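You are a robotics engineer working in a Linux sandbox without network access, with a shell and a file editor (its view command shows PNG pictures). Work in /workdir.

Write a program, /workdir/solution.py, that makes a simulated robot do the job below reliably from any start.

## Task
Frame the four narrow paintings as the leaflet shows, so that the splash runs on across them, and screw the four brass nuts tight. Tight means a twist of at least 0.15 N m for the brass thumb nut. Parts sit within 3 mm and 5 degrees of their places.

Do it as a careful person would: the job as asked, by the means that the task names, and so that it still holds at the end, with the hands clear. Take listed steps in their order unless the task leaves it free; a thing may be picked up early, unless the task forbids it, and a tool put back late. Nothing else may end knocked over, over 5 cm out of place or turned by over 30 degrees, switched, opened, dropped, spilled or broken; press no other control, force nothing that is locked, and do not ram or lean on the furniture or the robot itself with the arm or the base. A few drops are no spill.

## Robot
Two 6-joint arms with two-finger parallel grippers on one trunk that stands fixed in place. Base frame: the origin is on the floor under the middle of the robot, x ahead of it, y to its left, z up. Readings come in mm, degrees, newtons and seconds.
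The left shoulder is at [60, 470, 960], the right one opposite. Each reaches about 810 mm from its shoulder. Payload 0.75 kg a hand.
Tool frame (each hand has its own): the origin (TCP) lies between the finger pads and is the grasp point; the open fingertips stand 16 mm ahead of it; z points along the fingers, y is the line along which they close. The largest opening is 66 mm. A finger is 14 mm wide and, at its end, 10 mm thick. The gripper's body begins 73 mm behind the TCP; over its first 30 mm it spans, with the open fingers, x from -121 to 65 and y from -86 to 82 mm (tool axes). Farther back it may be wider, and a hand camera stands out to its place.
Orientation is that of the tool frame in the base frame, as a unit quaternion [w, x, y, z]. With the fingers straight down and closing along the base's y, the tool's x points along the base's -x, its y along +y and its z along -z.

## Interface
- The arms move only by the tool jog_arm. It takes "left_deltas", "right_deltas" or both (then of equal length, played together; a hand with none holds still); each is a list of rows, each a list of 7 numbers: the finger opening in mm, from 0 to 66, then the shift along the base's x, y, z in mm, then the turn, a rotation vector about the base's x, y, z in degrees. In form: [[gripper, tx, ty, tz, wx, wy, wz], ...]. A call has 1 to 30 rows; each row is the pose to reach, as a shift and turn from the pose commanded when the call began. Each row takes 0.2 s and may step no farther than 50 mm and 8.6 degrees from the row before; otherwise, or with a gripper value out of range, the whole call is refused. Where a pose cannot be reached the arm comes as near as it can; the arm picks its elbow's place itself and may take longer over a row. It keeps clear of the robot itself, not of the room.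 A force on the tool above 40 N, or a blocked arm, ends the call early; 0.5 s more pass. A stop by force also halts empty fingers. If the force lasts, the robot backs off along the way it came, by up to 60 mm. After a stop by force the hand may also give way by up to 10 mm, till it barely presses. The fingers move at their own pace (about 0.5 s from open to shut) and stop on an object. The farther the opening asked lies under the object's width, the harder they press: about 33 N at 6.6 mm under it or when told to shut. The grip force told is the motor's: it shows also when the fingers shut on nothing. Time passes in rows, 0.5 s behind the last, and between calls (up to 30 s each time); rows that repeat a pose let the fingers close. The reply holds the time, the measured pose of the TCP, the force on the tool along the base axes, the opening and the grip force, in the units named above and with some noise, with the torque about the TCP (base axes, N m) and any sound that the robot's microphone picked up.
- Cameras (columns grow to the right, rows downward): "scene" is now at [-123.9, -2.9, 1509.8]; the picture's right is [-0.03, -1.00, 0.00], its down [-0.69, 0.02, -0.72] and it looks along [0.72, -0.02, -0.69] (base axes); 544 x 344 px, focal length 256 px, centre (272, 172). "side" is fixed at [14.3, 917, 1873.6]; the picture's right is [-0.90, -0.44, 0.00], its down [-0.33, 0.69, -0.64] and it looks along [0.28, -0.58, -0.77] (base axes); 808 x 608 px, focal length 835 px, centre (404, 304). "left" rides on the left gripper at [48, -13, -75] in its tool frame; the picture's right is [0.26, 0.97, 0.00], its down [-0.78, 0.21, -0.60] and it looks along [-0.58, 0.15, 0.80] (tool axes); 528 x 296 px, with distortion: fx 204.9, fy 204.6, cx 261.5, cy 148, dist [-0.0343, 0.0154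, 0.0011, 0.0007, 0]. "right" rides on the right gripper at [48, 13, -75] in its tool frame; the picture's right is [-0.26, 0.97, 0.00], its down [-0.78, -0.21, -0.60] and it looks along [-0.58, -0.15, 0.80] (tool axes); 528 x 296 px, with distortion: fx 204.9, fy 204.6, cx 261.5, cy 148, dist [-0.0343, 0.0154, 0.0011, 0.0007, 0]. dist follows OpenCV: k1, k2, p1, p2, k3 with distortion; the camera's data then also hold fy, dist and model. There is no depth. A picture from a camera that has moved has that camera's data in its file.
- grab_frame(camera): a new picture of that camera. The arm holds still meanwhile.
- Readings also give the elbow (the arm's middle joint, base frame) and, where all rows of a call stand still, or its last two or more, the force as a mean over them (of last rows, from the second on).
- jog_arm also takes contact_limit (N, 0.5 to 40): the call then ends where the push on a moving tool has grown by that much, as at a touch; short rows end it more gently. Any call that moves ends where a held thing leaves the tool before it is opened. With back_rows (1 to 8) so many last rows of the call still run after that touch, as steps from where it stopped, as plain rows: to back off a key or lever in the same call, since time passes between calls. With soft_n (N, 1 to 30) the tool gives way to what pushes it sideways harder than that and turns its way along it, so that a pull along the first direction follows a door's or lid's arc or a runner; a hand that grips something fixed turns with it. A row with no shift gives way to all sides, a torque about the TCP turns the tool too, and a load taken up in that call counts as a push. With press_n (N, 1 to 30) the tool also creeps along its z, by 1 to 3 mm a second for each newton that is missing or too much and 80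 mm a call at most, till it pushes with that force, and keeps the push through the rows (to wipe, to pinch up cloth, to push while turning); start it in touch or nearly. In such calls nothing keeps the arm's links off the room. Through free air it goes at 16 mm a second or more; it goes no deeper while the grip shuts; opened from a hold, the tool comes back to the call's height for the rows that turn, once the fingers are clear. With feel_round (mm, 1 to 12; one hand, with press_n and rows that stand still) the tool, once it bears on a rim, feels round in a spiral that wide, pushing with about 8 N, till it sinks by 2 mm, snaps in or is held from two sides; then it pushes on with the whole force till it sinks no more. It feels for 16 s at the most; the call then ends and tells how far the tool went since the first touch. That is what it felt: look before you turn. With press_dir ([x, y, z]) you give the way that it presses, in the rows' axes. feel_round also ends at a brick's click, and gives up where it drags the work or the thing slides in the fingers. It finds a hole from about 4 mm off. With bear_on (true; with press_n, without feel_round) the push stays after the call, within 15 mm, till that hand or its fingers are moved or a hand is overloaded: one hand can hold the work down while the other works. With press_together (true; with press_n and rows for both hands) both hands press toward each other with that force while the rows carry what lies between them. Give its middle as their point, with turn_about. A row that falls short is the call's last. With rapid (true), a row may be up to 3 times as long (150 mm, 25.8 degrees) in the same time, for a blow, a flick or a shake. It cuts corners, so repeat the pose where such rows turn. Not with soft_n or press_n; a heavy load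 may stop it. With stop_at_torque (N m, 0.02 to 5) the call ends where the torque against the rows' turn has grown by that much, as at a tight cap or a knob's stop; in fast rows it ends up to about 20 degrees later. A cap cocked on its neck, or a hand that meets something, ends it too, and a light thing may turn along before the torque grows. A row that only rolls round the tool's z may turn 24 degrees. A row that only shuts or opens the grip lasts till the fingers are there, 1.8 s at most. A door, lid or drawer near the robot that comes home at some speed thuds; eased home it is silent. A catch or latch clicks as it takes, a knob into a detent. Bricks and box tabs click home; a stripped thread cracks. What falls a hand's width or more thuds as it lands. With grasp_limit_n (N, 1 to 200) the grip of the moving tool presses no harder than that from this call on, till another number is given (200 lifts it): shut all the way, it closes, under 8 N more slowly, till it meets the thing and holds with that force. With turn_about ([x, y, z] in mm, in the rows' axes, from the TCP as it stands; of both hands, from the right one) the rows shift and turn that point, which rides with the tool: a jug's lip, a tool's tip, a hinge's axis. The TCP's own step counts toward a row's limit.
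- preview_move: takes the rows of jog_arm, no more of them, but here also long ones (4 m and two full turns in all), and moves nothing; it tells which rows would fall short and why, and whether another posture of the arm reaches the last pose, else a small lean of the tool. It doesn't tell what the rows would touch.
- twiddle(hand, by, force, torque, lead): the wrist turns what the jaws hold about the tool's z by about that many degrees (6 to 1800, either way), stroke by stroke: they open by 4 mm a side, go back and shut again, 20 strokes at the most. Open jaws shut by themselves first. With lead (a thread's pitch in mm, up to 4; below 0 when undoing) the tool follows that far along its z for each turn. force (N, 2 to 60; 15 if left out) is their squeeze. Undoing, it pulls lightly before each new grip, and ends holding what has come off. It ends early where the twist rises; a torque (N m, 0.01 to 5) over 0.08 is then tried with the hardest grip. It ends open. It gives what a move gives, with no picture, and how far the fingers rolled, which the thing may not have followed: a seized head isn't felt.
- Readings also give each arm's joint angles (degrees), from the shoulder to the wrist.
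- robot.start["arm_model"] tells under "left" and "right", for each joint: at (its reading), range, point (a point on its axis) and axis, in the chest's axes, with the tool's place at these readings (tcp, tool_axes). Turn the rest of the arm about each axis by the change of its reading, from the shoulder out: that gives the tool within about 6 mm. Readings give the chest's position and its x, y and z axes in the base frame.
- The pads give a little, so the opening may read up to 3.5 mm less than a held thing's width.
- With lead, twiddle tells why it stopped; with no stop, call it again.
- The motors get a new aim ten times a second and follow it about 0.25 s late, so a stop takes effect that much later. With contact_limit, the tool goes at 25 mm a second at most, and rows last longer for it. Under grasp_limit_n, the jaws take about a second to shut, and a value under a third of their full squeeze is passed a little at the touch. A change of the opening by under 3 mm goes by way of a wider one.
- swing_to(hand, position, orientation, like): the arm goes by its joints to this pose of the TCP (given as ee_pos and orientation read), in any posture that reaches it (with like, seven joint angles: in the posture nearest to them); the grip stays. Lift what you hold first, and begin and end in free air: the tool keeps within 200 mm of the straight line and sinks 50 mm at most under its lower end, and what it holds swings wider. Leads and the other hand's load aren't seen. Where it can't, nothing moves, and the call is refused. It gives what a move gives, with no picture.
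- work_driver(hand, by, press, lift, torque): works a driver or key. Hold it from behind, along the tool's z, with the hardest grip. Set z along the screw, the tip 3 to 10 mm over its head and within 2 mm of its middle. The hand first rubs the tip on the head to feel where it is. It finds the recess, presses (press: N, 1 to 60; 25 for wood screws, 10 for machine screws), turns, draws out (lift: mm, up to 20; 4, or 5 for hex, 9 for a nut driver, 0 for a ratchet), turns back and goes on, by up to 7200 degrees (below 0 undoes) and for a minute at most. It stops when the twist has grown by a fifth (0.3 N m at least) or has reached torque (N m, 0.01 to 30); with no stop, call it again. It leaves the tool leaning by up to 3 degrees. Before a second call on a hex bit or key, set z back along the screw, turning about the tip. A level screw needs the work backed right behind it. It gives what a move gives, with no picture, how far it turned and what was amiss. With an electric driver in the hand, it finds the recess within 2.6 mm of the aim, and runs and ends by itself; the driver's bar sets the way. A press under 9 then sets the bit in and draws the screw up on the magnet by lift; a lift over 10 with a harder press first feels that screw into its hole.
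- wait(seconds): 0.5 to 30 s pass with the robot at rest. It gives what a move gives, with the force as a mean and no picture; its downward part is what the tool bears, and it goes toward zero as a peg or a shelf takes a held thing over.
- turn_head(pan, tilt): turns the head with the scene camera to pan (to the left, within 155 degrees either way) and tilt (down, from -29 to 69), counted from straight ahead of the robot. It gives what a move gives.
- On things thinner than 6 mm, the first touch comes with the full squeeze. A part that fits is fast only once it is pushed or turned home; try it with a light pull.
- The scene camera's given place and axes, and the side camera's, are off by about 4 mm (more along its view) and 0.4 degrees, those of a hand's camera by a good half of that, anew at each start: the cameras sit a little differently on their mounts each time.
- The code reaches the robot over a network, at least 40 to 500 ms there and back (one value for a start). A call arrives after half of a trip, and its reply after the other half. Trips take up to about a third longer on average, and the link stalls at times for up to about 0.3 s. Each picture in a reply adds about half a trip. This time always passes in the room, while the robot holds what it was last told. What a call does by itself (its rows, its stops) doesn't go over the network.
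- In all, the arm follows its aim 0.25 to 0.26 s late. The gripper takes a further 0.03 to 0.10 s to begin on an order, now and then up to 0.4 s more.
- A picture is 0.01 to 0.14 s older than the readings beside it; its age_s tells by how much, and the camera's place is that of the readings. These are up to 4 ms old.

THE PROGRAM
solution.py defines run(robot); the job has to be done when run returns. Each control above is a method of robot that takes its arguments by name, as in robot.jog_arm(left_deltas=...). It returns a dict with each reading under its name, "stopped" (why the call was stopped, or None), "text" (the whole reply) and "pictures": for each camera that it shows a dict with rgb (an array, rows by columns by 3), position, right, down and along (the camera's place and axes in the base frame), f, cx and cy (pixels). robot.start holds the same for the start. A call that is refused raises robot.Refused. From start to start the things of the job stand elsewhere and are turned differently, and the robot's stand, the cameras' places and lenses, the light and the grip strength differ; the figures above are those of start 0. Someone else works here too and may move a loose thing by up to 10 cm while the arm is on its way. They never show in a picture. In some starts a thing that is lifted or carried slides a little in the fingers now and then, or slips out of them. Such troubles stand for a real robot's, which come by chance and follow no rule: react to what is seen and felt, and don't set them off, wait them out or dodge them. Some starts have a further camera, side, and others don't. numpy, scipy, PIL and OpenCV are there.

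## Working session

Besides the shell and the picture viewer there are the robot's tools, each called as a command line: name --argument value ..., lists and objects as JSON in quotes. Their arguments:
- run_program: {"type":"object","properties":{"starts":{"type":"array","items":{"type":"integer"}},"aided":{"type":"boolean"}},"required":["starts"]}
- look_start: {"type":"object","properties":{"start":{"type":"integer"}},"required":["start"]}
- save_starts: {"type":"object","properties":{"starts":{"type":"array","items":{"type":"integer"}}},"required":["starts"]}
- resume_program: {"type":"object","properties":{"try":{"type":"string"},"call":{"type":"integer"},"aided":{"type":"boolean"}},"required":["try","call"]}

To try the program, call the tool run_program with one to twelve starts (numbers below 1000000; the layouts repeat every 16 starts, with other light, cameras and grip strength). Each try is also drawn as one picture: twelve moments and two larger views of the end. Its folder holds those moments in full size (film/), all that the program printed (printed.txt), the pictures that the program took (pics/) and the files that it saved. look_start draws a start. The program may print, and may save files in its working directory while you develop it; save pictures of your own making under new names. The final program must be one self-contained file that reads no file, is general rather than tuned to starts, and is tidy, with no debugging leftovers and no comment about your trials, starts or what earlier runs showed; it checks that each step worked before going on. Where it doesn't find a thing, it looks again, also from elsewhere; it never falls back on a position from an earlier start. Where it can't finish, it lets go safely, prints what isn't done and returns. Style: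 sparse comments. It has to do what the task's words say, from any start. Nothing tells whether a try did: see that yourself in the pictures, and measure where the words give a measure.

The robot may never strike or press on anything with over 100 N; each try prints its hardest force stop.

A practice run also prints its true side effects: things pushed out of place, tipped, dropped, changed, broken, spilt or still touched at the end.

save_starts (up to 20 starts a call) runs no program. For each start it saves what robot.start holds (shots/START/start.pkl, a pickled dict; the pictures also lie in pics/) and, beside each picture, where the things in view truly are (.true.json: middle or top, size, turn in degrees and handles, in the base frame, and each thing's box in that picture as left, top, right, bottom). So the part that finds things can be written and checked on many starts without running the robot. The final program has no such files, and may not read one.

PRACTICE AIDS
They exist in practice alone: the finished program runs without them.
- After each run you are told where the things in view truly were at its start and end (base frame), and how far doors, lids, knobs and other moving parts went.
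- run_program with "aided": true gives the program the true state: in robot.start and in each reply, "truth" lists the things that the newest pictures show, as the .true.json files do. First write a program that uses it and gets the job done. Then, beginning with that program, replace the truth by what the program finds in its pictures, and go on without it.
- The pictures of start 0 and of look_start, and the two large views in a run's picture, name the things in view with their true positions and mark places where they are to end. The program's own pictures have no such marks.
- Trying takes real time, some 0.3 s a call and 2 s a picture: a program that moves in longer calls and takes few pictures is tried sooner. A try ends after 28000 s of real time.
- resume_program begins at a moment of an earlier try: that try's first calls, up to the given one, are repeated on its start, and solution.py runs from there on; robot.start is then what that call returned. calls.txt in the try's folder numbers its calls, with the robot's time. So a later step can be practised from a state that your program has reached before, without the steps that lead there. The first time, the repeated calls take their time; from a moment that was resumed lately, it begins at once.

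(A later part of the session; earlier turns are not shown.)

```bash
cd /workdir; cat dev/src/00_geometry.py dev/src/10_shapes.py dev/src/20_vision.py
```

```text
"""Frames four paintings: blocks, paintings, long rails, short rails, thumb nuts.

Lengths are in mm and angles in degrees. A pose is a 4 x 4 matrix. A part's frame has its origin
in the middle of its underside and x along its length.
"""
import copy
import functools
import itertools
from dataclasses import dataclass

import cv2
import numpy as np
from scipy.optimize import least_squares, linprog
from scipy.spatial import ConvexHull
from scipy.spatial.transform import Rotation


class Trouble(Exception):
    """A step that did not work."""


# ---------------------------------------------------------------- geometry

def pose(shift=(0, 0, 0), turn=(0, 0, 0)):
    T = np.eye(4)
    T[:3, :3] = cv2.Rodrigues(np.radians(np.asarray(turn, float)))[0]
    T[:3, 3] = shift
    return T


def flat(x, y, z, yaw=0):
    return pose((x, y, z), (0, 0, yaw))


def inv(T):
    out = np.eye(4)
    out[:3, :3] = T[:3, :3].T
    out[:3, 3] = -T[:3, 3] @ T[:3, :3]
    return out


def apply(T, points):
    return np.asarray(points, float) @ T[:3, :3].T + T[:3, 3]


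def moved(T, shift):
    return pose(shift) @ T


def raised(T, height):
    return moved(T, (0, 0, height))


def turned(T, turn):
    """T turned about its own origin, by a rotation vector in the outer axes."""
    out = pose(turn=turn) @ T
    out[:3, 3] = T[:3, 3]
    return out


def rotvec(R):
    return Rotation.from_matrix(R[:3, :3]).as_rotvec(degrees=True)


def gap(A, B):
    """Shift and turn from A to B, in A's axes."""
    D = inv(A) @ B
    return np.r_[D[:3, 3], rotvec(D)]


def yaw_of(T):
    return np.degrees(np.arctan2(T[1, 0], T[0, 0]))


def tilt_of(T):
    return np.degrees(np.arccos(min(abs(T[2, 2]), 1)))


def levelled(T):
    return flat(*T[:3, 3], yaw_of(T))


def unit(v):
    return v / (np.linalg.norm(v, axis=-1, keepdims=True) + 1e-12)


def ramp(value, zero, one):
    return np.clip((value - zero) / (one - zero), 0, 1)


def grid(*axes):
    return np.stack(np.meshgrid(*axes, indexing='ij'), -1).reshape(-1, len(axes)).astype(float)


def span(half, step):
    return np.linspace(-half, half, 2 * int(np.ceil(half / step)) + 1)


# ---------------------------------------------------------------- the parts

def cuboid(length, width, low, high, x=0, chamfer=0):
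    levels = [(0, low), (0, high - chamfer), (chamfer, high)] if chamfer else [(0, low), (0, high)]
    return np.array([(x + a * (length / 2 - c), b * (width / 2 - c), z)
                     for c, z in levels for a in (-1, 1) for b in (-1, 1)], float)


def lathe(profile, x=0, y=0, sides=16):
    angles = np.arange(sides) * 2 * np.pi / sides
    return np.array([(x + r * np.cos(a), y + r * np.sin(a), z) for r, z in profile for a in angles])


def edge_samples(corners, step=4):
    """Rows of point, tangent, the two faces' normals and the length that the point stands for."""
    hull = ConvexHull(corners)
    normals, rows = hull.equations[:, :3], []
    for i, triangle in enumerate(hull.simplices):
        for k, j in enumerate(hull.neighbors[i]):
            if j > i and normals[i] @ normals[j] < 0.9999:
                a, b = corners[np.delete(triangle, k)]
                length = np.linalg.norm(b - a)
                count = int(np.ceil(length / step))
                rows += [np.r_[a + (n + 0.5) / count * (b - a), (b - a) / length,
                               normals[i], normals[j], length / count] for n in range(count)]
    return np.array(rows)


FACES = ('canvas', 'light', 'bore')  # sought at the edge of the top face, not at the outline


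class Shape:
    """Convex pieces, each with the colour that its outline is sought in (or None)."""

    def __init__(self, *pieces):
        self.pieces, self.colours = zip(*pieces)
        self.boxes = np.array([(corners.min(0), corners.max(0)) for corners, _ in pieces])
        self.length, self.width, self.height = self.boxes[:, 1].max(0) - self.boxes[:, 0].min(0)
        self.edges = []
        for k, (corners, colour) in enumerate(pieces):
            rows = edge_samples(corners)
            if colour in FACES:
                self.edges.append(rows[rows[:, 2] > corners[:, 2].max() - 0.1] * np.r_[np.ones(12), 1 + 2 * (colour == 'bore')])
            else:
                self.edges.append(rows[distance_to(np.delete(self.boxes, k, 0), rows[:, :3]) > 0.1])

    def outline(self, eye):
        """For each piece the edge samples that bound it as seen from the eye."""
        for k, (rows, colour) in enumerate(zip(self.edges, self.colours)):
            ray = eye - rows[:, :3]
            facing = [(ray * rows[:, n:n + 3]).sum(1) > 0 for n in (6, 9)]
            if colour in FACES:
                yield k, rows
            elif colour:
                yield k, rows[facing[0] != facing[1]]

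    def hides(self, points, eye, but=None):
        """Which of the points have a piece between them and the eye."""
        boxes = self.boxes if but is None else np.delete(self.boxes, but, 0)
        ray = unit(eye - points)[:, None, None] + 1e-9
        t = (boxes + [[-0.7], [0.7]] - points[:, None, None]) / ray
        enter, leave = t.min(2).max(2), t.max(2).min(2)
        return ((enter < leave) & (leave > 2.5)).any(1)


def distance_to(boxes, points):
    if not len(boxes):
        return np.full(len(points), np.inf)
    out = np.maximum(boxes[:, 0] - points[:, None], points[:, None] - boxes[:, 1])
    return (np.linalg.norm(np.maximum(out, 0), axis=2) + np.minimum(out.max(2), 0)).min(1)


@functools.cache
def rail(length, lap_low, bores=True):
    ends = (10 - length / 2, length / 2 - 10)
    return Shape((cuboid(length - 40, 20, 0, 24), 'rail'),
                 *[(cuboid(20, 20, lap_low, lap_low + 12, x), 'rail') for x in ends],
                 *[(lathe([(3.5, lap_low + 11), (3.5, lap_low + 12)], x, sides=20), 'bore') for x in ends if bores])


PLATE = 6
ROWS = (97.5, 32.5, -32.5, -97.5)
STUDS = [(x, y) for x in (97, -97) for y in (144.5, -144.5)]
BOARD = Shape((cuboid(214, 309, 0, PLATE), 'dark'),
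              *[(lathe([(4, PLATE), (4, 15.5), (2.5, 17)], x, y, 12), 'pale') for x in (-40, 40) for y in ROWS],
              *[(lathe([(3, PLATE), (3, 38), (2.2, 39)], x, y, 12), 'steel') for x, y in STUDS])
NUT = lathe([(10.5, 0), (10.5, 14), (8.5, 16)], sides=24)
SHAPES = {
    'board': BOARD,
    'block': Shape((cuboid(129, 29, 0, 15, chamfer=1.5), 'pine')),
    'painting': Shape((cuboid(150, 50, 0, 16), 'canvas')),
    'long rail': rail(309, 0),
    'short rail': rail(214, 12),
    'nut': Shape((NUT, 'brass')),
    'fallen nut': Shape((apply(pose((-8, 0, 10.5), (0, 90, 0)), NUT), 'brass')),
    'upturned nut': Shape((apply(pose((0, 0, 16), (0, 180, 0)), NUT), 'brass')),
}
ROUND = ('nut', 'upturned nut')

COUNTS = {'painting': 4, 'long rail': 2, 'short rail': 2, 'block': 4, 'nut': 4}
MAT_TOP, TABLE_TOP = 746, 740


@dataclass(eq=False)
class Part:
    kind: str
    pose: np.ndarray
    state: str = 'loose'
    panel: int = None
    turns: float = 0

    @property
    def name(self):
        return self.kind.removeprefix('fallen ').removeprefix('upturned ')

    @property
    def shape(self):
        return SHAPES[self.kind]

    @property
    def on_board(self):
        """The shape with the edges that show against the backboard."""
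        if 'rail' in self.kind:
            return rail(self.shape.length, self.shape.boxes[1, 0, 2], bores=False)
        return light_outline(self.panel) if self.kind == 'painting' else self.shape


def plan_distance(kind, T, points):
    """How far the points are outside a part's ground plan."""
    half = np.array([SHAPES[kind].length, SHAPES[kind].width]) / 2
    return distance_to(np.array([[-half, half]]), apply(inv(T), points)[:, :2])


@functools.cache
def plan_points(kind):
    points = grid(span(SHAPES[kind].length / 2, 6), span(SHAPES[kind].width / 2, 6), [0])
    return points[np.linalg.norm(points, axis=1) < 12] if kind in ROUND else points


def apart(kind, T, other, U):
    """The room between two parts in plan; below zero where they overlap."""
    return plan_distance(other, U, apply(T, plan_points(kind))).min()


# ---------------------------------------------------------------- seeing

FINGER = [
    np.array([(8.6, 0, 15.7), (-1.4, 0, 15.7), (8.6, 1, 15.7), (-1.4, 1, 15.7), (21.5, 21, -45),
              (21.5, 25.7, -45), (-22.4, 6, -45), (-22.4, 25.7, -45)]),
    np.array([(x, y, z) for x, z in ((22.2, -40), (27, -45.7), (27, -53), (22.2, -59)) for y in (21, 26.5)]
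             + [(x, y, z) for x, z in ((-22.4, -45), (-27, -70)) for y in (6, 26)] + [(20, 25, -66)]),
]
FINGERTIP = Shape((np.array([(3.6 + s * x, y, z) for x, thick, z in ((5, 1, 15.7), (13.2, 15, -20))
                             for y in (0.2, thick) for s in (-1, 1)]), 'dark'),
                  (cuboid(30, 40, -30, -20, x=3.6), None))


class View:
    """A picture, the pose of its camera and what is hidden in it."""

    def __init__(self, picture, camera=None):
        self.rgb = picture['rgb'].astype(np.float32)
        self.focal = np.array([picture['f'], picture.get('fy', picture['f'])])
        self.centre = np.array([picture['cx'], picture['cy']])
        self.lens = picture.get('dist', np.zeros(5))
        if camera is None:
            camera = pose(picture['position'])
            axes = np.transpose([picture['right'], picture['down'], picture['along']])
            camera[:3, :3] = Rotation.from_matrix(axes).as_matrix()
        self.camera = camera
        self.free = np.zeros(self.rgb.shape[:2], np.float32)
        self.free[2:-2, 2:-2] = 1
        self.smooth = cv2.GaussianBlur(self.rgb, (0, 0), 0.6)
        log = np.log(self.smooth + 4)
        self.tone = np.dstack([log[..., 0] - log[..., 1], log[..., 1] - log[..., 2], log[..., 1]])
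        self.colours = {}

    @property
    def eye(self):
        return self.camera[:3, 3]

    def project(self, points):
        P = (points - self.eye) @ self.camera[:3, :3]
        depth = np.maximum(P[..., 2], 1e-3)
        x, y = np.clip(P[..., 0] / depth, -9, 9), np.clip(P[..., 1] / depth, -9, 9)
        k1, k2, p1, p2, k3 = self.lens
        r2 = np.minimum(x * x + y * y, 4)
        gain = 1 + r2 * (k1 + r2 * (k2 + r2 * k3))
        return np.stack([x * gain + 2 * p1 * x * y + p2 * (r2 + 2 * x * x),
                         y * gain + 2 * p2 * x * y + p1 * (r2 + 2 * y * y)], -1) * self.focal + self.centre

    @staticmethod
    def read(image, pixels):
        uv = pixels.reshape(-1, 2).astype(np.float32)
        padded = np.zeros((-(-(len(uv) + 1) // 512) * 512, 2), np.float32)
        padded[:len(uv)] = uv
        values = cv2.remap(image, padded.reshape(-1, 512, 2), None, cv2.INTER_LINEAR)
        return values.reshape(-1, *image.shape[2:])[:len(uv)].reshape(pixels.shape[:-1] + image.shape[2:])

    def sees(self, points):
        return self.read(self.free, self.project(points)) > 0.99

    def cover(self, solids, margin):
        mask = np.zeros(self.free.shape, np.uint8)
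        for corners in solids:
            cv2.fillConvexPoly(mask, cv2.convexHull(np.round(self.project(corners)).astype(np.int32)), 1)
        self.free[cv2.dilate(mask, cv2.getStructuringElement(cv2.MORPH_ELLIPSE, (2 * margin + 1,) * 2)) > 0] = 0

    def without(self, solids, margin):
        view = copy.copy(self)
        view.free = self.free.copy()
        view.cover(solids, margin)
        return view

    def cover_fingers(self, tool, opening, margin):
        self.cover([apply(tool, (piece + (0, opening / 2, 0)) * (1, side, 1))
                    for piece in FINGER for side in (-1, 1)], margin)

    def mat_tint(self, ground):
        """The commonest tint at the ground points that are not dark, and how many have it."""
        tones = self.read(self.tone, self.project(ground[self.sees(ground)]))
        if len(tones) < 50:
            return 0, None
        tints = tones[tones[:, 2] > np.percentile(tones[:, 2], 85) - 0.7, :2]
        alike = np.linalg.norm(tints[::len(tints) // 200 + 1, None] - tints, axis=2) < 0.035
        most = alike[alike.sum(1).argmax()]
        return most.sum(), np.median(tints[most], 0)

    def sort_colours(self, tint, ground):
        """Rates each pixel for each material, against the mat's tint and brightness."""
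        tones = self.read(self.tone, self.project(ground[self.sees(ground)])) - (*tint, 0)
        levels = np.r_[tones[np.linalg.norm(tones[:, :2], axis=1) < 0.05, 2],
                       tones[np.linalg.norm(tones[:, :2] + 0.155, axis=1) < 0.05, 2] - 0.2]
        level = np.median(levels[levels > 4.4]) if (levels > 4.4).sum() > 30 else 5
        red, yellow, light = np.moveaxis(self.tone - (*tint, level), 2, 0).astype(np.float32)
        golden = yellow - red
        grey = ramp(red + yellow, -0.1, -0.2) * ramp(golden, 0.09, 0.05)
        dark = ramp(light, -0.35, -0.85) * ramp(red + yellow, 0.15, -0.05)
        gold = ramp(golden, 0.17, 0.3) * ramp(red, -0.2, -0.12)
        rail = ramp(red, 0.045, 0.095) * ramp(golden, 0.24, 0.15)
        self.colours = {
            'dark': dark,
            'pale': 1 - dark,
            'steel': grey * (1 - dark),
            'light': ramp(light, -0.3, 0.15),
            'brass': np.maximum(gold, cv2.morphologyEx(gold, cv2.MORPH_CLOSE, np.ones((27, 27))) * ramp(light, 0.25, 0.4)),
            'pine': ramp(golden, 0.04, 0.085) * ramp(golden, 0.3, 0.22) * ramp(red, 0.11, 0.085) * (1 - dark),
            'rail': rail,
            'bore': 1 - rail * ramp(light, -1.1, -0.6),
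            'canvas': np.minimum(grey * (0.35 + 0.65 * ramp(light, 0.28, 0.48)) + ramp(golden, 0.06, 0.2)
                                 * ramp(red - 0.3 * golden, 0.02, -0.02) + ramp(light, -0.2, -0.6) * grey, 1),
        }

    def find_edges(self, pixels, normals, colour, radius):
        """Along each normal: where the colour ends, and how sure that is."""
        steps = np.arange(-radius - 2, radius + 2.1, 0.5)
        line = pixels[:, None] + steps[:, None] * normals[:, None]
        rgb, share = self.read(self.smooth, line), self.read(self.colours[colour], line)
        slope = np.linalg.norm(rgb[:, 5:-3] - rgb[:, 3:-5], axis=2)
        slope *= self.read(self.free, line[:, 4:-4])
        fall = np.clip(share[:, :-8] - share[:, 8:], 0, 1)
        peak = (slope[:, 1:-1] >= slope[:, :-2]) & (slope[:, 1:-1] > slope[:, 2:])
        merit = peak * (np.minimum(slope, 30) ** 0.5 * (0.1 + fall) / (1 + (steps[4:-4] / radius) ** 2))[:, 1:-1]
        row, best = np.arange(len(line)), merit.argmax(1) + 1
        a, b, c = (slope[row, best + k] for k in (-1, 0, 1))
        offset = steps[best + 4] + 0.25 * np.clip((c - a) / (2 * b - a - c + 1e-6), -1, 1)
        return offset, peak[row, best - 1] * ramp(b, 2, 10) * ramp(fall[row, best], -0.15, 0.35)


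@dataclass
class Fit:
    pose: np.ndarray
    information: np.ndarray
    match: float
    ends: float
    seen: float
    kind: str = None


def fit(view, members, guess, sigma, radii=(4, 2, 2), others=()):
    """Fits a rigid group of (shape, pose in the group) to the edges in the picture.

    sigma is the doubt about the guess in its own axes; others are (shape, pose) that may hide it.
    """
    T, prior = guess, np.diag(1 / np.square(sigma))
    nudges = [pose(d[:3], d[3:]) for d in 0.01 * np.eye(6)]
    for radius in radii:
        points, normals, goals, weights, lengths = trace(view, members, T, radius, others)
        if len(points) < 4:
            return Fit(guess, np.zeros((6, 6)), 0, 0, 0)
        across = lambda X: (view.project(apply(X, points)) * normals).sum(1)
        for scale in (radius, radius / 2, radius / 3, radius / 3):
            now = across(T)
            slopes = np.transpose([across(T @ nudge) - now for nudge in nudges]) / 0.01
            weighted = slopes.T * weights * lengths / 5 / (1 + ((goals - now) / scale) ** 2) ** 2
            information = weighted @ slopes / 0.7 ** 2
            step = np.linalg.solve(information + prior, weighted @ (goals - now) / 0.7 ** 2 - prior @ gap(guess, T))
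            T = T @ pose(step[:3], step[3:])
    hit = ramp(weights, 0.05, 0.3) * ramp(abs(goals - across(T)), 1.5, 0.7)
    lengthwise = lengths * slopes[:, 0] ** 2
    return Fit(T, information, np.average(hit, weights=lengths), (hit @ lengthwise + 1) / (lengthwise.sum() + 1),
               lengths.sum())


def best_fit(fits, match=0.88, ends=0.75):
    """The best of the fits; a very good one ends the search."""
    tried = []
    for found in fits:
        tried.append(found)
        if found.match > match and found.ends > ends:
            break
    return max(tried, key=lambda found: 2 * found.match + found.ends)


def trace(view, members, T, radius, others):
    """The group's visible outline points, and where the picture has an edge near each."""
    placed = [(shape, T @ place) for shape, place in members]
    eyes = [apply(inv(X), view.eye) for _, X in placed + list(others)]
    rows = [np.zeros((0, 8))]
    for n, (shape, X) in enumerate(placed):
        pieces = list(shape.outline(eyes[n]))
        edges = np.vstack([e[~shape.hides(e[:, :3], eyes[n], but=k)] for k, e in pieces])
        colours = np.concatenate([np.repeat(shape.colours[k], (~shape.hides(e[:, :3], eyes[n], but=k)).sum())
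                                  for k, e in pieces])
        points = apply(X, edges[:, :3])
        keep = view.sees(points)
        for m, (other, Y) in enumerate(placed + list(others)):
            if m != n:
                keep[keep] = ~other.hides(apply(inv(Y), points[keep]), eyes[m])
        for colour in set(colours[keep]):
            e, P = edges[keep & (colours == colour)], points[keep & (colours == colour)]
            pixels = view.project(P)
            along = (view.project(P + 0.1 * e[:, 3:6] @ X[:3, :3].T) - pixels) / 0.1
            outward = e[:, 6:9] + e[:, 9:12]
            if colour in FACES:
                outward[:, 2] = 0
            normals = unit(along[:, ::-1] * (1, -1))
            normals *= np.sign(((view.project(P + 0.1 * outward @ X[:3, :3].T) - pixels) * normals).sum(1))[:, None]
            offsets, weights = view.find_edges(pixels, normals, colour, radius)
            lengths = np.minimum(np.linalg.norm(along, axis=1) * e[:, 12], 6)
            rows.append(np.c_[apply(inv(T), P), normals, (pixels * normals).sum(1) + offsets, weights, lengths])
    rows = np.vstack(rows)
    return rows[:, :3], rows[:, 3:5], rows[:, 5], rows[:, 6], rows[:, 7]


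def find_stud(view, seat):
    """The nut's seat, moved to where the picture shows the stud; None if it does not show."""
    places = grid(span(8, 0.5), span(8, 0.5), [4.5])
    for _ in range(2):
        points = apply(seat, places[np.linalg.norm(places[:, :2], axis=1) < 8])
        steel = view.read(view.colours['steel'], view.project(points)) * view.sees(points)
        if not 15 < steel.sum() / 4 < 90:
            return None
        seat = moved(seat, np.average(points, 0, steel) - points.mean(0))
    return seat


@functools.cache
def rim(kind, inset):
    """Points round a part's ground plan, with their outward normals and the part's span in z."""
    shape = SHAPES[kind]
    if kind == 'nut':
        normals = lathe([(1, 0)], sides=12)[:, :2]
        points = normals * shape.width / 2
    else:
        half = np.array([shape.length, shape.width]) / 2
        sides = [(x, s * half[1], 0, s) for x in np.linspace(6 - half[0], half[0] - 6, 11) for s in (-1, 1)]
        across = np.linspace(6 - half[1], half[1] - 6, 9 if kind == 'board' else 3)
        table = np.array(sides + [(s * half[0], y, s, 0) for y in across for s in (-1, 1)])
        points, normals = table[:, :2], table[:, 2:]
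    boxes = shape.boxes[:1] if kind == 'board' else shape.boxes
    under = [boxes[np.argmin([distance_to(b[None, :, :2], p[None])[0] for b in boxes])] for p in points]
    return points - inset * normals, normals, np.array(under)[:, :, 2]


def rate(view, kind, places, margin):
    """How well each place (x, y, z, yaw) has the kind's colour inside and not around it, up to 1."""
    places = np.asarray(places, np.float32)
    colour = view.colours[SHAPES[kind].colours[0]]
    cos, sin = np.cos(np.radians(places[:, 3:])), np.sin(np.radians(places[:, 3:]))
    spin = lambda v: np.stack([cos * v[:, 0] - sin * v[:, 1], sin * v[:, 0] + cos * v[:, 1]], -1)
    inner, normals, heights = rim(kind, min(margin, SHAPES[kind].width / 3))
    inner, outer = (places[:, None, :2] + spin(p) for p in (inner, rim(kind, -margin)[0]))
    near = (spin(normals) * (view.eye[:2] - outer)).sum(-1) > 0
    inside = view.project(np.dstack([inner, places[:, 2:3] + heights[:, 1]]))
    outside = view.project(np.dstack([outer, places[:, 2:3] + np.where(near, heights[:, 0], heights[:, 1])]))
    weights = np.where(abs(normals[:, 0]) > 0.99, 2.5, 1) if kind != 'nut' else np.ones(len(normals))
    seen_in, seen_out = view.read(view.free, inside) * weights, view.read(view.free, outside) * weights
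    filled = (view.read(colour, inside) * seen_in).sum(1) / (seen_in.sum(1) + 1)
    spilt = (view.read(colour, outside) * seen_out).sum(1) / (seen_out.sum(1) + 1)
    return (filled - spilt) * ramp(np.minimum(seen_in.sum(1), seen_out.sum(1)) / weights.sum(), 0.1, 0.35)


def climb(rating, place, steps):
    """Improves a place step by step; steps are (mm, degrees)."""
    for shift, turn in steps:
        trials = place + grid(span(2 * shift, shift), span(2 * shift, shift), [0], span(turn, turn or 1))
        score = rating(trials)
        place = trials[score >= score.max() - 0.01].mean(0)
    return place, score.max()


def hollowness(view, face):
    """How much the middle of a nut's end differs from the ring round it; only the underside has a hole."""
    rings = [apply(face, lathe([(radius, 0)], sides=12)) for radius in (1, 2.5, 6.5)]
    rgb = np.log(view.read(view.smooth, view.project(np.array(rings))) + 10)
    return np.linalg.norm(rgb[:2] - np.median(rgb[2], 0), axis=2).mean()
```

```bash
cd /workdir; cat dev/src/25_splash.py dev/src/30_arm.py dev/src/40_calibrate.py dev/src/45_bench.py
```

```text
# The leaflet's picture from above, one block for each painting: white, black (#), gold (O), mixed.
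SPLASH = """
    .... .... ..o. ooOO
    .... .... ..Oo OoOx
    .... .... .ooO x:OO
    .... ...o xxoO ooOO
    .... ...: xxxO o.oo
    .::. oo.: #xx: o...
    :##x ##:: .xx. o...
    .### ##xx ooO. ....
    :o## ##:x x... ....
    #:## ##:: :... ....
    x:## ##:. .... ....
    :xo: ##:. .... ....
"""
PAINTS = {'.': (1, 1, 1), ':': (0.62, 0.62, 0.63), '#': (0.25, 0.25, 0.27),
          'o': (0.95, 0.87, 0.66), 'O': (0.9, 0.74, 0.33), 'x': (0.6, 0.52, 0.3)}
PANELS = np.array([[PAINTS[c] for c in row] for row in SPLASH.split()]).reshape(12, 4, 4, 3).swapaxes(0, 1)


def panel_misfit(view, T):
    """How unlike each panel the painting at T looks: as it lies, and turned round."""
    points = apply(T, grid(np.linspace(72, -72, 36), np.linspace(22, -22, 12), [16]))
    rgb, seen = view.read(view.smooth, view.project(points)), view.sees(points)
    white = np.median(rgb[rgb[:, 2] >= np.percentile(rgb[:, 2], 75)], 0)
    cells = (rgb / white).reshape(12, 3, 4, 3, 3).mean((1, 3))
    seen = seen.reshape(12, 3, 4, 3).all((1, 3))
    return np.transpose([(np.square(PANELS[:, ::way, ::way] - cells).sum(3) * seen).sum((1, 2)) for way in (1, -1)])


def splash_rating(view, panel, distance):
    """A function that tells how well the picture at each place (x, y, z, yaw) follows the panel, up to 1."""
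    blurred = cv2.GaussianBlur(view.rgb, (0, 0), 3.5 * view.focal[0] / distance)
    x, y = grid(np.linspace(68.75, -68.75, 12), np.linspace(18.75, -18.75, 4)).T

    def rating(places):
        cos, sin = np.cos(np.radians(places[:, 3:])), np.sin(np.radians(places[:, 3:]))
        pixels = view.project(places[:, None, :3] + np.dstack([cos * x - sin * y, sin * x + cos * y, 0 * cos * x + 16]))
        seen = view.read(view.free, pixels)[..., None] + 1e-6
        a, b = (seen * (v - (seen * v).sum(1, keepdims=True) / seen.sum(1, keepdims=True))
                for v in (view.read(blurred, pixels) / 255, PANELS[panel].reshape(-1, 3)))
        return (a * b).sum((1, 2)) / np.sqrt(((a * a).sum((1, 2)) + 0.3) * np.square(PANELS[panel] - PANELS[panel].mean((0, 1))).sum())

    return rating


@functools.cache
def light_outline(panel):
    """A painting's shape with only those edges that stand out against the dark backboard."""
    shape = Shape((cuboid(150, 50, 0, 16), 'light'))
    x, y = shape.edges[0][:, :2].T
    rows = [np.clip((75 + reach - x) // 12.5, 0, 11).astype(int) for reach in (-5, 5)]
    column = np.clip((25 - y) // 12.5, 0, 3).astype(int)
    shape.edges[0] = shape.edges[0][np.all([PANELS[panel][row, column, 0] > 0.8 for row in rows], 0)]
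    return shape


# ---------------------------------------------------------------- the arms

DOWN = pose(turn=(0, 180, 0))
UPPER_ARM, FOREARM, HAND = np.array([59.55, 0, 300]), 300, 199.7
REACH = 598
JOINT_RANGE = np.array([(-170, -100, 15, -100, 15, -170), (170, 69.5, 172, 100, 122, 170)])
MOUNT = {'left': pose((47.67, -12.68, -75), (-31.18, -23.98, 72.42)),
         'right': pose((47.67, 12.68, -75), (-25.71, -33.37, 100.78))}
# Doubt about the joint zeros, the arm's stand (shift, turn) and the camera's mount (shift, turn).
DOUBT = np.array([0.7, 0.7, 0.7, 3.5, 3.5, 3.5, 10, 10, 6, 0.4, 0.4, 0.7, 3, 2, 3, 0.25, 0.25, 0.25])


def orientation(quaternion):
    w, x, y, z = quaternion
    return Rotation.from_quat([x, y, z, w]).as_rotvec(degrees=True)


class Arm:
    """One arm. `error` maps its readings to true poses; `aim` is the commanded joint angles."""

    def __init__(self, robot, side):
        self.robot, self.side = robot, side
        self.sign = 1 if side == 'left' else -1
        self.shoulder = np.array([60, 470 * self.sign, 960.0])
        self.rest = flat(250, 570 * self.sign, 960) @ DOWN
        self.error = np.zeros(len(DOUBT))
        self.grip = 66
        self.take(robot.start)
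        self.aim = None

    def chain(self, q):
        s = self.sign
        return (pose(self.shoulder, (0, 0, -s * q[0])) @ pose(turn=(0, q[1], 0))
                @ pose(UPPER_ARM, (0, q[2] - 90, 0)) @ pose((FOREARM, 0, 0), (-s * q[3], 0, 0))
                @ pose(turn=(0, q[4], 0)) @ pose(turn=(-s * q[5], 0, 0)) @ pose((HAND, 0, 0), (0, 90, 0)))

    def unchain(self, T):
        x, y, z, tcp = np.moveaxis(T[..., :3, :], (-1, -2), (0, 1))
        wrist = ((tcp - HAND * z).T - self.shoulder).T
        a, b = np.linalg.norm(UPPER_ARM), FOREARM
        d = np.minimum(np.linalg.norm(wrist, axis=0), a + b - 0.5)
        bend = np.arctan2(UPPER_ARM[0], UPPER_ARM[2])
        pan = np.arctan2(wrist[1], wrist[0])
        rise = np.arctan2(wrist[2], np.hypot(*wrist[:2])) + np.arccos((a * a + d * d - b * b) / (2 * a * d))
        elbow = np.pi - np.arccos((a * a + b * b - d * d) / (2 * a * b)) + bend
        dip = elbow - rise - bend
        ahead = np.array([np.cos(pan) * np.cos(dip), np.sin(pan) * np.cos(dip), -np.sin(dip)])
        beside = np.array([-np.sin(pan), np.cos(pan), 0 * pan])
        roll = np.arctan2((beside * z).sum(0), -(np.cross(ahead, beside, axis=0) * z).sum(0))
        pitch = np.arccos(np.clip((ahead * z).sum(0), -1, 1))
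        spin = np.arctan2((ahead * y).sum(0), -(ahead * x).sum(0))
        s = self.sign
        return np.degrees(np.stack([-s * pan, np.pi / 2 - rise - bend, elbow, -s * roll, pitch, -s * spin], -1))

    def stand(self, error):
        return pose(self.shoulder + error[6:9], error[9:12]) @ pose(-self.shoulder)

    def tool_at(self, q, error):
        return self.stand(error) @ self.chain(q + error[:6])

    def camera_at(self, q, error):
        return self.tool_at(q, error) @ turned(moved(MOUNT[self.side], error[12:15]), error[15:])

    @property
    def tool(self):
        return self.tool_at(self.q, self.error)

    def joints(self, T):
        return self.unchain(inv(self.stand(self.error)) @ T) - self.error[:6]

    def stretch(self, T):
        """How far the wrist is from the shoulder; it counts more where the upper arm gets no lower."""
        wrist = T[..., :3, 3] - HAND * T[..., :3, 2] - self.shoulder - self.error[6:9]
        radius, height = np.hypot(wrist[..., 0], wrist[..., 1]), wrist[..., 2]
        return np.maximum(np.hypot(radius, height), np.hypot(np.maximum(radius - 300, 0), height - 58) + 298)

    def reaches(self, T):
        q = self.joints(T)
        return (self.stretch(T) <= REACH) & ((q > JOINT_RANGE[0]) & (q < JOINT_RANGE[1])).all(-1)

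    def within_reach(self, T):
        """T, drawn level toward the shoulder as far as need be."""
        back = np.r_[unit((self.shoulder - T[:3, 3] + HAND * T[:3, 2])[:2]), 0]
        for _ in range(200):
            if self.stretch(T) <= REACH:
                break
            T = moved(T, 2 * back)
        return T

    def take(self, reply):
        """Takes in a reply; the rounded joint angles and tool pose together give finer angles."""
        coarse = np.delete(reply[self.side + '_joint angles'], 2)
        read = pose(reply[self.side + '_ee_pos'], orientation(reply[self.side + '_orientation']))
        scale = np.array([0.1, 0.1, 0.1, 0.05, 0.05, 0.05])
        miss = lambda q: np.r_[gap(read, self.chain(q)) / scale, (q - coarse) / 0.04]
        slopes = np.transpose([miss(coarse + d) - miss(coarse) for d in 0.01 * np.eye(6)]) / 0.01
        self.q = coarse - np.linalg.lstsq(slopes, miss(coarse), rcond=None)[0]
        self.opening = reply[self.side + '_opening']
        self.reply = reply

    def play(self, q):
        """Where gravity leaves each joint from its aim, and how far friction holds it either way."""
        radius = np.hypot(*(apply(self.chain(q), (0, 0, -HAND)) - self.shoulder)[:2]) - 280
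        low = np.array([-0.18, radius / 700, -0.2, -0.25, -0.25, -0.28])
        high = np.array([0.18, 1.7 + radius / 225, 0.88, 0.25, 0.25, 0.28])
        return (low + high) / 2, (high - low) / 2

    def jog(self, rows, aim, **options):
        """Plays the rows, which end at the aim; tells whether they ran to their end."""
        self.take(self.robot.jog_arm(**{self.side + '_deltas': np.array(rows, float).tolist()}, **options))
        stopped = self.reply['stopped'] or 'out of reach' in self.reply['text'] and 'fell short'
        self.aim = self.q - self.play(self.q)[0] if stopped else aim
        if stopped and 'torque grew' not in stopped:
            raise Trouble(f'the {self.side} arm {stopped}')
        return not stopped

    def send(self, aims):
        while aims:
            start, rows = self.chain(self.aim), []
            for q in aims[:30]:
                T = self.chain(q)
                if rows and abs(q - self.aim).max() > 110:
                    break
                rows.append((self.grip, *(T - start)[:3, 3], *rotvec(T @ inv(start))))
            self.jog(rows, aims[len(rows) - 1], rapid=True)
            aims = aims[len(rows):]

    def roll(self, angle, step, openings=None, **options):
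        """Turns the last joint alone; openings are those for the way and for its end."""
        turn, axis = self.sign * (self.aim[5] - angle), self.chain(self.aim)[:3, 2]
        turns = np.linspace(0, turn, int(np.ceil(abs(turn) / step)) + 1)
        way, self.grip = openings or (self.grip, self.grip)
        rows = [(way, 0, 0, 0, *a * axis) for a in (*turns, turn)] + [(self.grip, 0, 0, 0, *turn * axis)]
        return self.jog(rows, np.r_[self.aim[:5], angle], **options)

    def path(self, start, goal, step):
        """Joint angles along the straight line between two postures, turning about the vertical."""
        A, B = self.tool_at(start, self.error), self.tool_at(goal, self.error)
        yaw = self.sign * (goal - start) @ (-1, 0, 0, 0, 0, 1)
        yaw += rotvec(pose(turn=(0, 0, -yaw)) @ B @ inv(A))[2]
        shift, lean = (B - A)[:3, 3], rotvec(pose(turn=(0, 0, -yaw)) @ B @ inv(A))
        least = max(np.linalg.norm(shift) / step, (abs(goal - start) / (6, 6, 9, 10, 10, 14)).max(), 2)
        for count in itertools.count(int(np.ceil(least))):
            route = [start]
            for t in np.arange(1, count) / count:
                t *= 1.5 - 0.5 * t * t
                q = self.joints(self.within_reach(moved(turned(turned(A, t * lean), (0, 0, t * yaw)), t * shift)))
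                q[5] += 360 * np.round((route[-1][5] - q[5]) / 360)
                route.append(np.clip(q, *JOINT_RANGE))
            route.append(goal)
            turns = [np.linalg.norm(gap(self.chain(a), self.chain(b))[3:]) for a, b in zip(route, route[1:])]
            if max(turns) < 22 or count > 60:
                return route[1:]

    def follow(self, route, pressing=False):
        """Goes through the postures, aiming off against gravity and friction."""
        aims, last, way = [], self.q, np.zeros(6)
        for q in route + route[-1:]:
            going = abs(q - last) > 0.06
            way, last = np.where(going, np.sign(q - last), way), np.where(going, q, last)
            way[1] = 1 if pressing else way[1]
            sag, friction = self.play(q)
            aims.append(q - sag + way * friction)
        self.send(aims + [route[-1] - sag])

    def move(self, *poses, step=40):
        postures = [self.q] + [np.clip(self.joints(T), *JOINT_RANGE) for T in poses]
        self.follow([q for a, b in zip(postures, postures[1:]) for q in self.path(a, b, step)])

    def settle(self, T, points, tolerance):
        """Nudges the joints till the points (in the tool's frame) are where T has them, in plan."""
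        for _ in range(5):
            miss = (apply(self.tool, points) - apply(T, points))[:, :2]
            if np.linalg.norm(miss, axis=1).max() < tolerance:
                return
            self.follow([self.joints(moved(T, (0, 0, np.clip(self.tool[2, 3] - T[2, 3], -1, 3))))])

    def feel(self, start, end, radius, sweep):
        """Sinks slowly from start to end while the light wrist joints alone circle and yaw."""
        way, route = gap(start, end), []
        for t in np.arange(1, 29) / 28:
            wrist = start @ pose(t * way[:3], t * way[3:]) @ pose((0, 0, -HAND))
            size, phase = (0.5 + t) * (t < 1), 8 * np.pi * t
            lean = np.r_[np.degrees(radius / HAND) * np.array([np.cos(phase), np.sin(phase)]), sweep * np.sin(0.75 * phase)]
            route.append(self.joints(turned(wrist, size * lean) @ pose((0, 0, HAND))))
        self.follow(route, pressing=True)

    def swing(self, T):
        """Goes by the joints, in free air; after it the commanded pose is known exactly."""
        q = self.joints(T)
        aim = q - self.play(q)[0]
        goal = self.chain(aim)
        x, y, z, w = Rotation.from_matrix(goal[:3, :3]).as_quat()
        self.take(self.robot.swing_to(hand=self.side, position=goal[:3, 3].tolist(),
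                                      orientation=[float(v) for v in (w, x, y, z)],
                                      like=np.insert(aim, 2, 0).tolist()))
        self.aim = aim

    def set_grip(self, opening):
        self.grip = opening
        self.send([self.aim] * 2)

    def look(self, margin=4):
        view = View(self.robot.grab_frame(camera=self.side)['pictures'][self.side],
                    self.camera_at(self.q, self.error))
        if margin is not None:
            view.cover_fingers(self.tool, self.opening, margin)
        return view


# ---------------------------------------------------------------- calibration

# Yaw of the hand, its lean (about x, about y) and the camera's distance, for the left arm.
SIGHTINGS = [(-50, (0, 0), 330), (0, (0, 0), 230), (60, (-10, 0), 300), (115, (-15, -10), 240),
             (105, (5, -20), 200), (-60, (-25, 5), 170), (-130, (0, -15), 250), (-175, (-15, -10), 200)]


def leaning(arm, T, lean):
    """T turned so that the wrist comes toward the shoulder."""
    back = unit((arm.shoulder - T[:3, 3])[:2])
    return turned(T, lean * np.array([-back[1], back[0], 0]))


def sighting(arm, target, yaw, lean, distance):
    """A pose from which the free upper part of the hand's picture shows the target."""
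    sight = MOUNT[arm.side] @ np.r_[distance * unit(np.array([0, -0.3, 1])), 1]
    T = turned(flat(*target, yaw) @ DOWN, (*lean, 0))
    for extra in range(0, 21, 5):
        trial = leaning(arm, T, extra) @ pose(-sight[:3])
        if arm.stretch(trial) < REACH - 15:
            break
    return arm.within_reach(raised(trial, max(0, target[2] + 110 - trial[2, 3])))


def whitening(found, noise):
    covariance = np.linalg.inv(found.information + 1e-4 * np.eye(6)) + np.diag(np.square(noise))
    return np.linalg.cholesky(np.linalg.inv(covariance)).T


class Calibration:
    """Fits an arm's error to what its camera saw of the board and of its own fingers."""

    def __init__(self, arm, board):
        self.arm, self.board, self.terms = arm, board, []

    def add_fingers(self, view):
        arm, half = self.arm, self.arm.opening / 2
        tips = [(FINGERTIP, pose((0, half, 0))), (FINGERTIP, flat(7.2, -half, 0, 180))]
        found = fit(view, tips, arm.tool, [3, 2, 3, 0.3, 0.3, 0.3], (16, 10, 5, 2, 2))
        if found.match > 0.5:
            seen, q, W = inv(view.camera) @ found.pose, arm.q, whitening(found, [0.25] * 3 + [0.5] * 3)
            self.add(lambda e: W @ gap(seen, inv(arm.camera_at(q, e)) @ arm.tool_at(q, e)))
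        return found.match > 0.5

    def add_board(self, view, first):
        arm = self.arm
        guess = self.rough_board(view) if first else self.board
        found = fit(view, [(BOARD, np.eye(4))], guess, [15, 15, 15, 3, 3, 3], (14, 8, 4, 2, 2))
        good = found.match > 0.65 and found.seen > 250
        if good:
            seen, q, W = inv(view.camera) @ found.pose, arm.q, whitening(found, [0.3] * 3 + [0.08] * 3)
            self.add(lambda e: W @ gap(seen, inv(arm.camera_at(q, e)) @ self.board))
        return good

    def rough_board(self, view):
        """Tries the wrist's zeros in steps; gives the board as the present calibration would see it."""
        arm, assumed = self.arm, view.camera
        places = np.r_[self.board[:3, 3], yaw_of(self.board)] + grid(span(16, 8), span(16, 8), [0], [0])
        top = (-np.inf, None)
        for zeros in grid(*[span(7.5, 2.5)] * 3):
            view.camera = arm.camera_at(arm.q, arm.error + np.r_[0, 0, 0, zeros, np.zeros(12)])
            score = rate(view, 'board', places, 6) + rate(view, 'board', places, 15)
            if score.max() > top[0]:
                top = (score.max(), inv(view.camera) @ flat(*places[score.argmax()]))
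        view.camera = assumed
        return assumed @ top[1]

    def add(self, term):
        self.terms.append(term)
        misses = lambda e: np.concatenate([e / DOUBT] + [term(e) for term in self.terms])
        result = least_squares(misses, self.arm.error, loss='soft_l1', f_scale=2, x_scale=DOUBT, max_nfev=15)
        self.arm.error = result.x
        self.spread = np.sqrt(np.mean(result.fun[len(DOUBT):] ** 2))


# ---------------------------------------------------------------- the workbench

class Bench:
    """The mat and the standing leaflet, which lie round the place where the board is at first."""

    def __init__(self, board):
        self.origin = flat(*board[:2, 3], 0)
        self.mat = board[:2, 3] + np.array([(-140, -450), (230, 450)])
        self.area = board[:2, 3] + np.array([(-140, -660), (400, 660)])
        self.leaflet = apply(self.origin, [(x, y, z) for x, z in ((249, 741), (396, 1005), (440, 741)) for y in (-212, 212)])
        self.leaflet_faces = ConvexHull(self.leaflet).equations

    def inside_mat(self, points):
        """How far the points are inside the mat's edge."""
        return -distance_to(self.mat[None], np.asarray(points)[:, :2])

    def height(self, points, solids=()):
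        """The height of the bench at the points, or of the solids that lie there."""
        heights = np.where(self.inside_mat(points) > 0, MAT_TOP, TABLE_TOP) * 1.0
        for shape, T in solids:
            for box in shape.boxes:
                top = T[2, 3] + (box[1, 2] - (points[:, :2] - T[:2, 3]) @ T[:2, 2]) / T[2, 2]
                over = distance_to(box[None, :, :2], apply(inv(T), np.c_[points[:, :2], top])[:, :2]) < 0
                heights[over] = np.maximum(heights, top)[over]
        return heights

    def ground(self, corners, step=8, solids=()):
        points = grid(np.arange(*corners[:, 0], step), np.arange(*corners[:, 1], step))
        return np.c_[points, self.height(points, solids)]

    def from_leaflet(self, points):
        return (points @ self.leaflet_faces[:, :3].T + self.leaflet_faces[:, 3]).max(1)

    def candidates(self, view, kind, area, panel=None, solids=()):
        """Places in the area that look like a part of the kind, the best first: (score, pose)."""
        shape, far = SHAPES[kind], view.eye[2] > 1300
        centres = self.ground(area, 3 if kind == 'nut' else 6, solids)
        tops = centres + (0, 0, shape.height)
        pixels = view.project(tops)
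        likely = (abs(pixels - view.centre) < view.centre).all(1) & (self.from_leaflet(centres) > -25)
        if panel is None:
            likely &= (view.read(view.colours[shape.colours[0]], pixels) > 0.4) | ~view.sees(tops)
            rough, fine = (functools.partial(rate, view, kind, margin=margin) for margin in (8, 5 if far else 3))
        else:
            rough = fine = splash_rating(view, panel, np.linalg.norm(view.eye - tops.mean(0)))
        centres, turn = centres[likely], 0 if kind == 'nut' else 300 / shape.length
        if not len(centres):
            return []
        yaws = np.arange(0, 180 if panel is None else 360, 3 * turn or 180)
        scores = np.array([rough(np.c_[centres, np.full(len(centres), yaw)]) for yaw in yaws])
        places, scores, found = np.c_[centres, yaws[scores.argmax(0)]], scores.max(0), []
        while len(found) < 9 and scores.max() > 0.2:
            best = places[scores.argmax()]
            scores[np.linalg.norm(places[:, :2] - best[:2], axis=1) < max(shape.width * 0.7, 18)] = 0
            place, score = climb(fine, best, [(2.5, turn), (1.2, turn / 2)])
            found.append((score, flat(*place)))
        return sorted(found, key=lambda offer: -offer[0])

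    def detect(self, view, board):
        """The parts that lie apart from each other on the bench: (kind, pose)."""
        found = [('board', board)]
        for group in (['painting'], ['long rail', 'short rail', 'block'], ['nut']):
            clear = view.without([self.leaflet] + [apply(T, np.vstack(SHAPES[kind].pieces)) for kind, T in found], 0)
            offers = [(score, kind, T) for kind in group for score, T in self.candidates(clear, kind, self.area)]
            for score, kind, T in sorted(offers, key=lambda offer: -offer[0]):
                if (score > 0.36 and sum(k == kind for k, _ in found) < COUNTS[kind]
                        and all(apart(kind, T, *rival) > -6 for rival in found)):
                    found.append((kind, T))
        return found[1:]

    def rest(self, kind, T, solids):
        """The pose in which a part comes to lie when it is lowered at T."""
        plan = plan_points(kind) * (0.98, 0.85, 1)
        heights = self.height(apply(T, plan), solids)
        a, b, z = linprog((0, 0, 1), -(plan + (0, 0, 1)), -heights, bounds=[(-0.6, 0.6), (-0.6, 0.6), (0, None)]).x
        return raised(T, z - T[2, 3]) @ pose(turn=np.degrees(np.arctan([b, -a, 0])))

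    def lies(self, view, kind, T, solids):
        """The ways in which a part that is seen at T may lie there: (kind, pose)."""
        ray = view.eye - apply(T, (0, 0, SHAPES[kind].height))
        at = lambda z: moved(T, (z - T[2, 3]) * ray / ray[2])
        heights = self.height(apply(T, plan_points(kind)), solids)
        if kind == 'nut':
            levels = np.unique(np.percentile(heights, (10, 50, 90), method='nearest').round())
            return [(form, at(z) @ flat(0, 0, 0, yaw)) for z in levels
                    for form, yaw in [('nut', 0)] + [('fallen nut', yaw) for yaw in range(0, 180, 30)]]
        poses = [self.rest(kind, at(self.rest(kind, T, solids)[2, 3]), solids), at(np.median(heights))]
        half = gap(*poses) / 2
        return [(kind, U) for U in (poses + [poses[0] @ pose(half[:3], half[3:])] if abs(half).max() > 0.2 else poses[1:])]

    def refine(self, view, kind, T, others, loosely):
        """Fits a loose part's pose; at the mat's edge or on other parts it may lie aslant."""
        inside = self.inside_mat(apply(T, plan_points(kind)))
        level = tilt_of(T) < 0.4 and (inside.min() > 4 or inside.max() < -4)
        lean = 0.3 if level and not loosely else 1
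        tilts = np.minimum(lean ** 3 * 350 / np.array([SHAPES[kind].width, SHAPES[kind].length]), 8) + 0.2
        turns = (0.01, tilts[1], 20) if kind == 'fallen nut' else (*tilts, 0.01 if kind in ROUND else 3)
        found = fit(view, [(SHAPES[kind], np.eye(4))], T, [4, 4, 3.5 * lean, *turns], (6, 4, 2, 2), others)
        found.kind = kind
        return found
```

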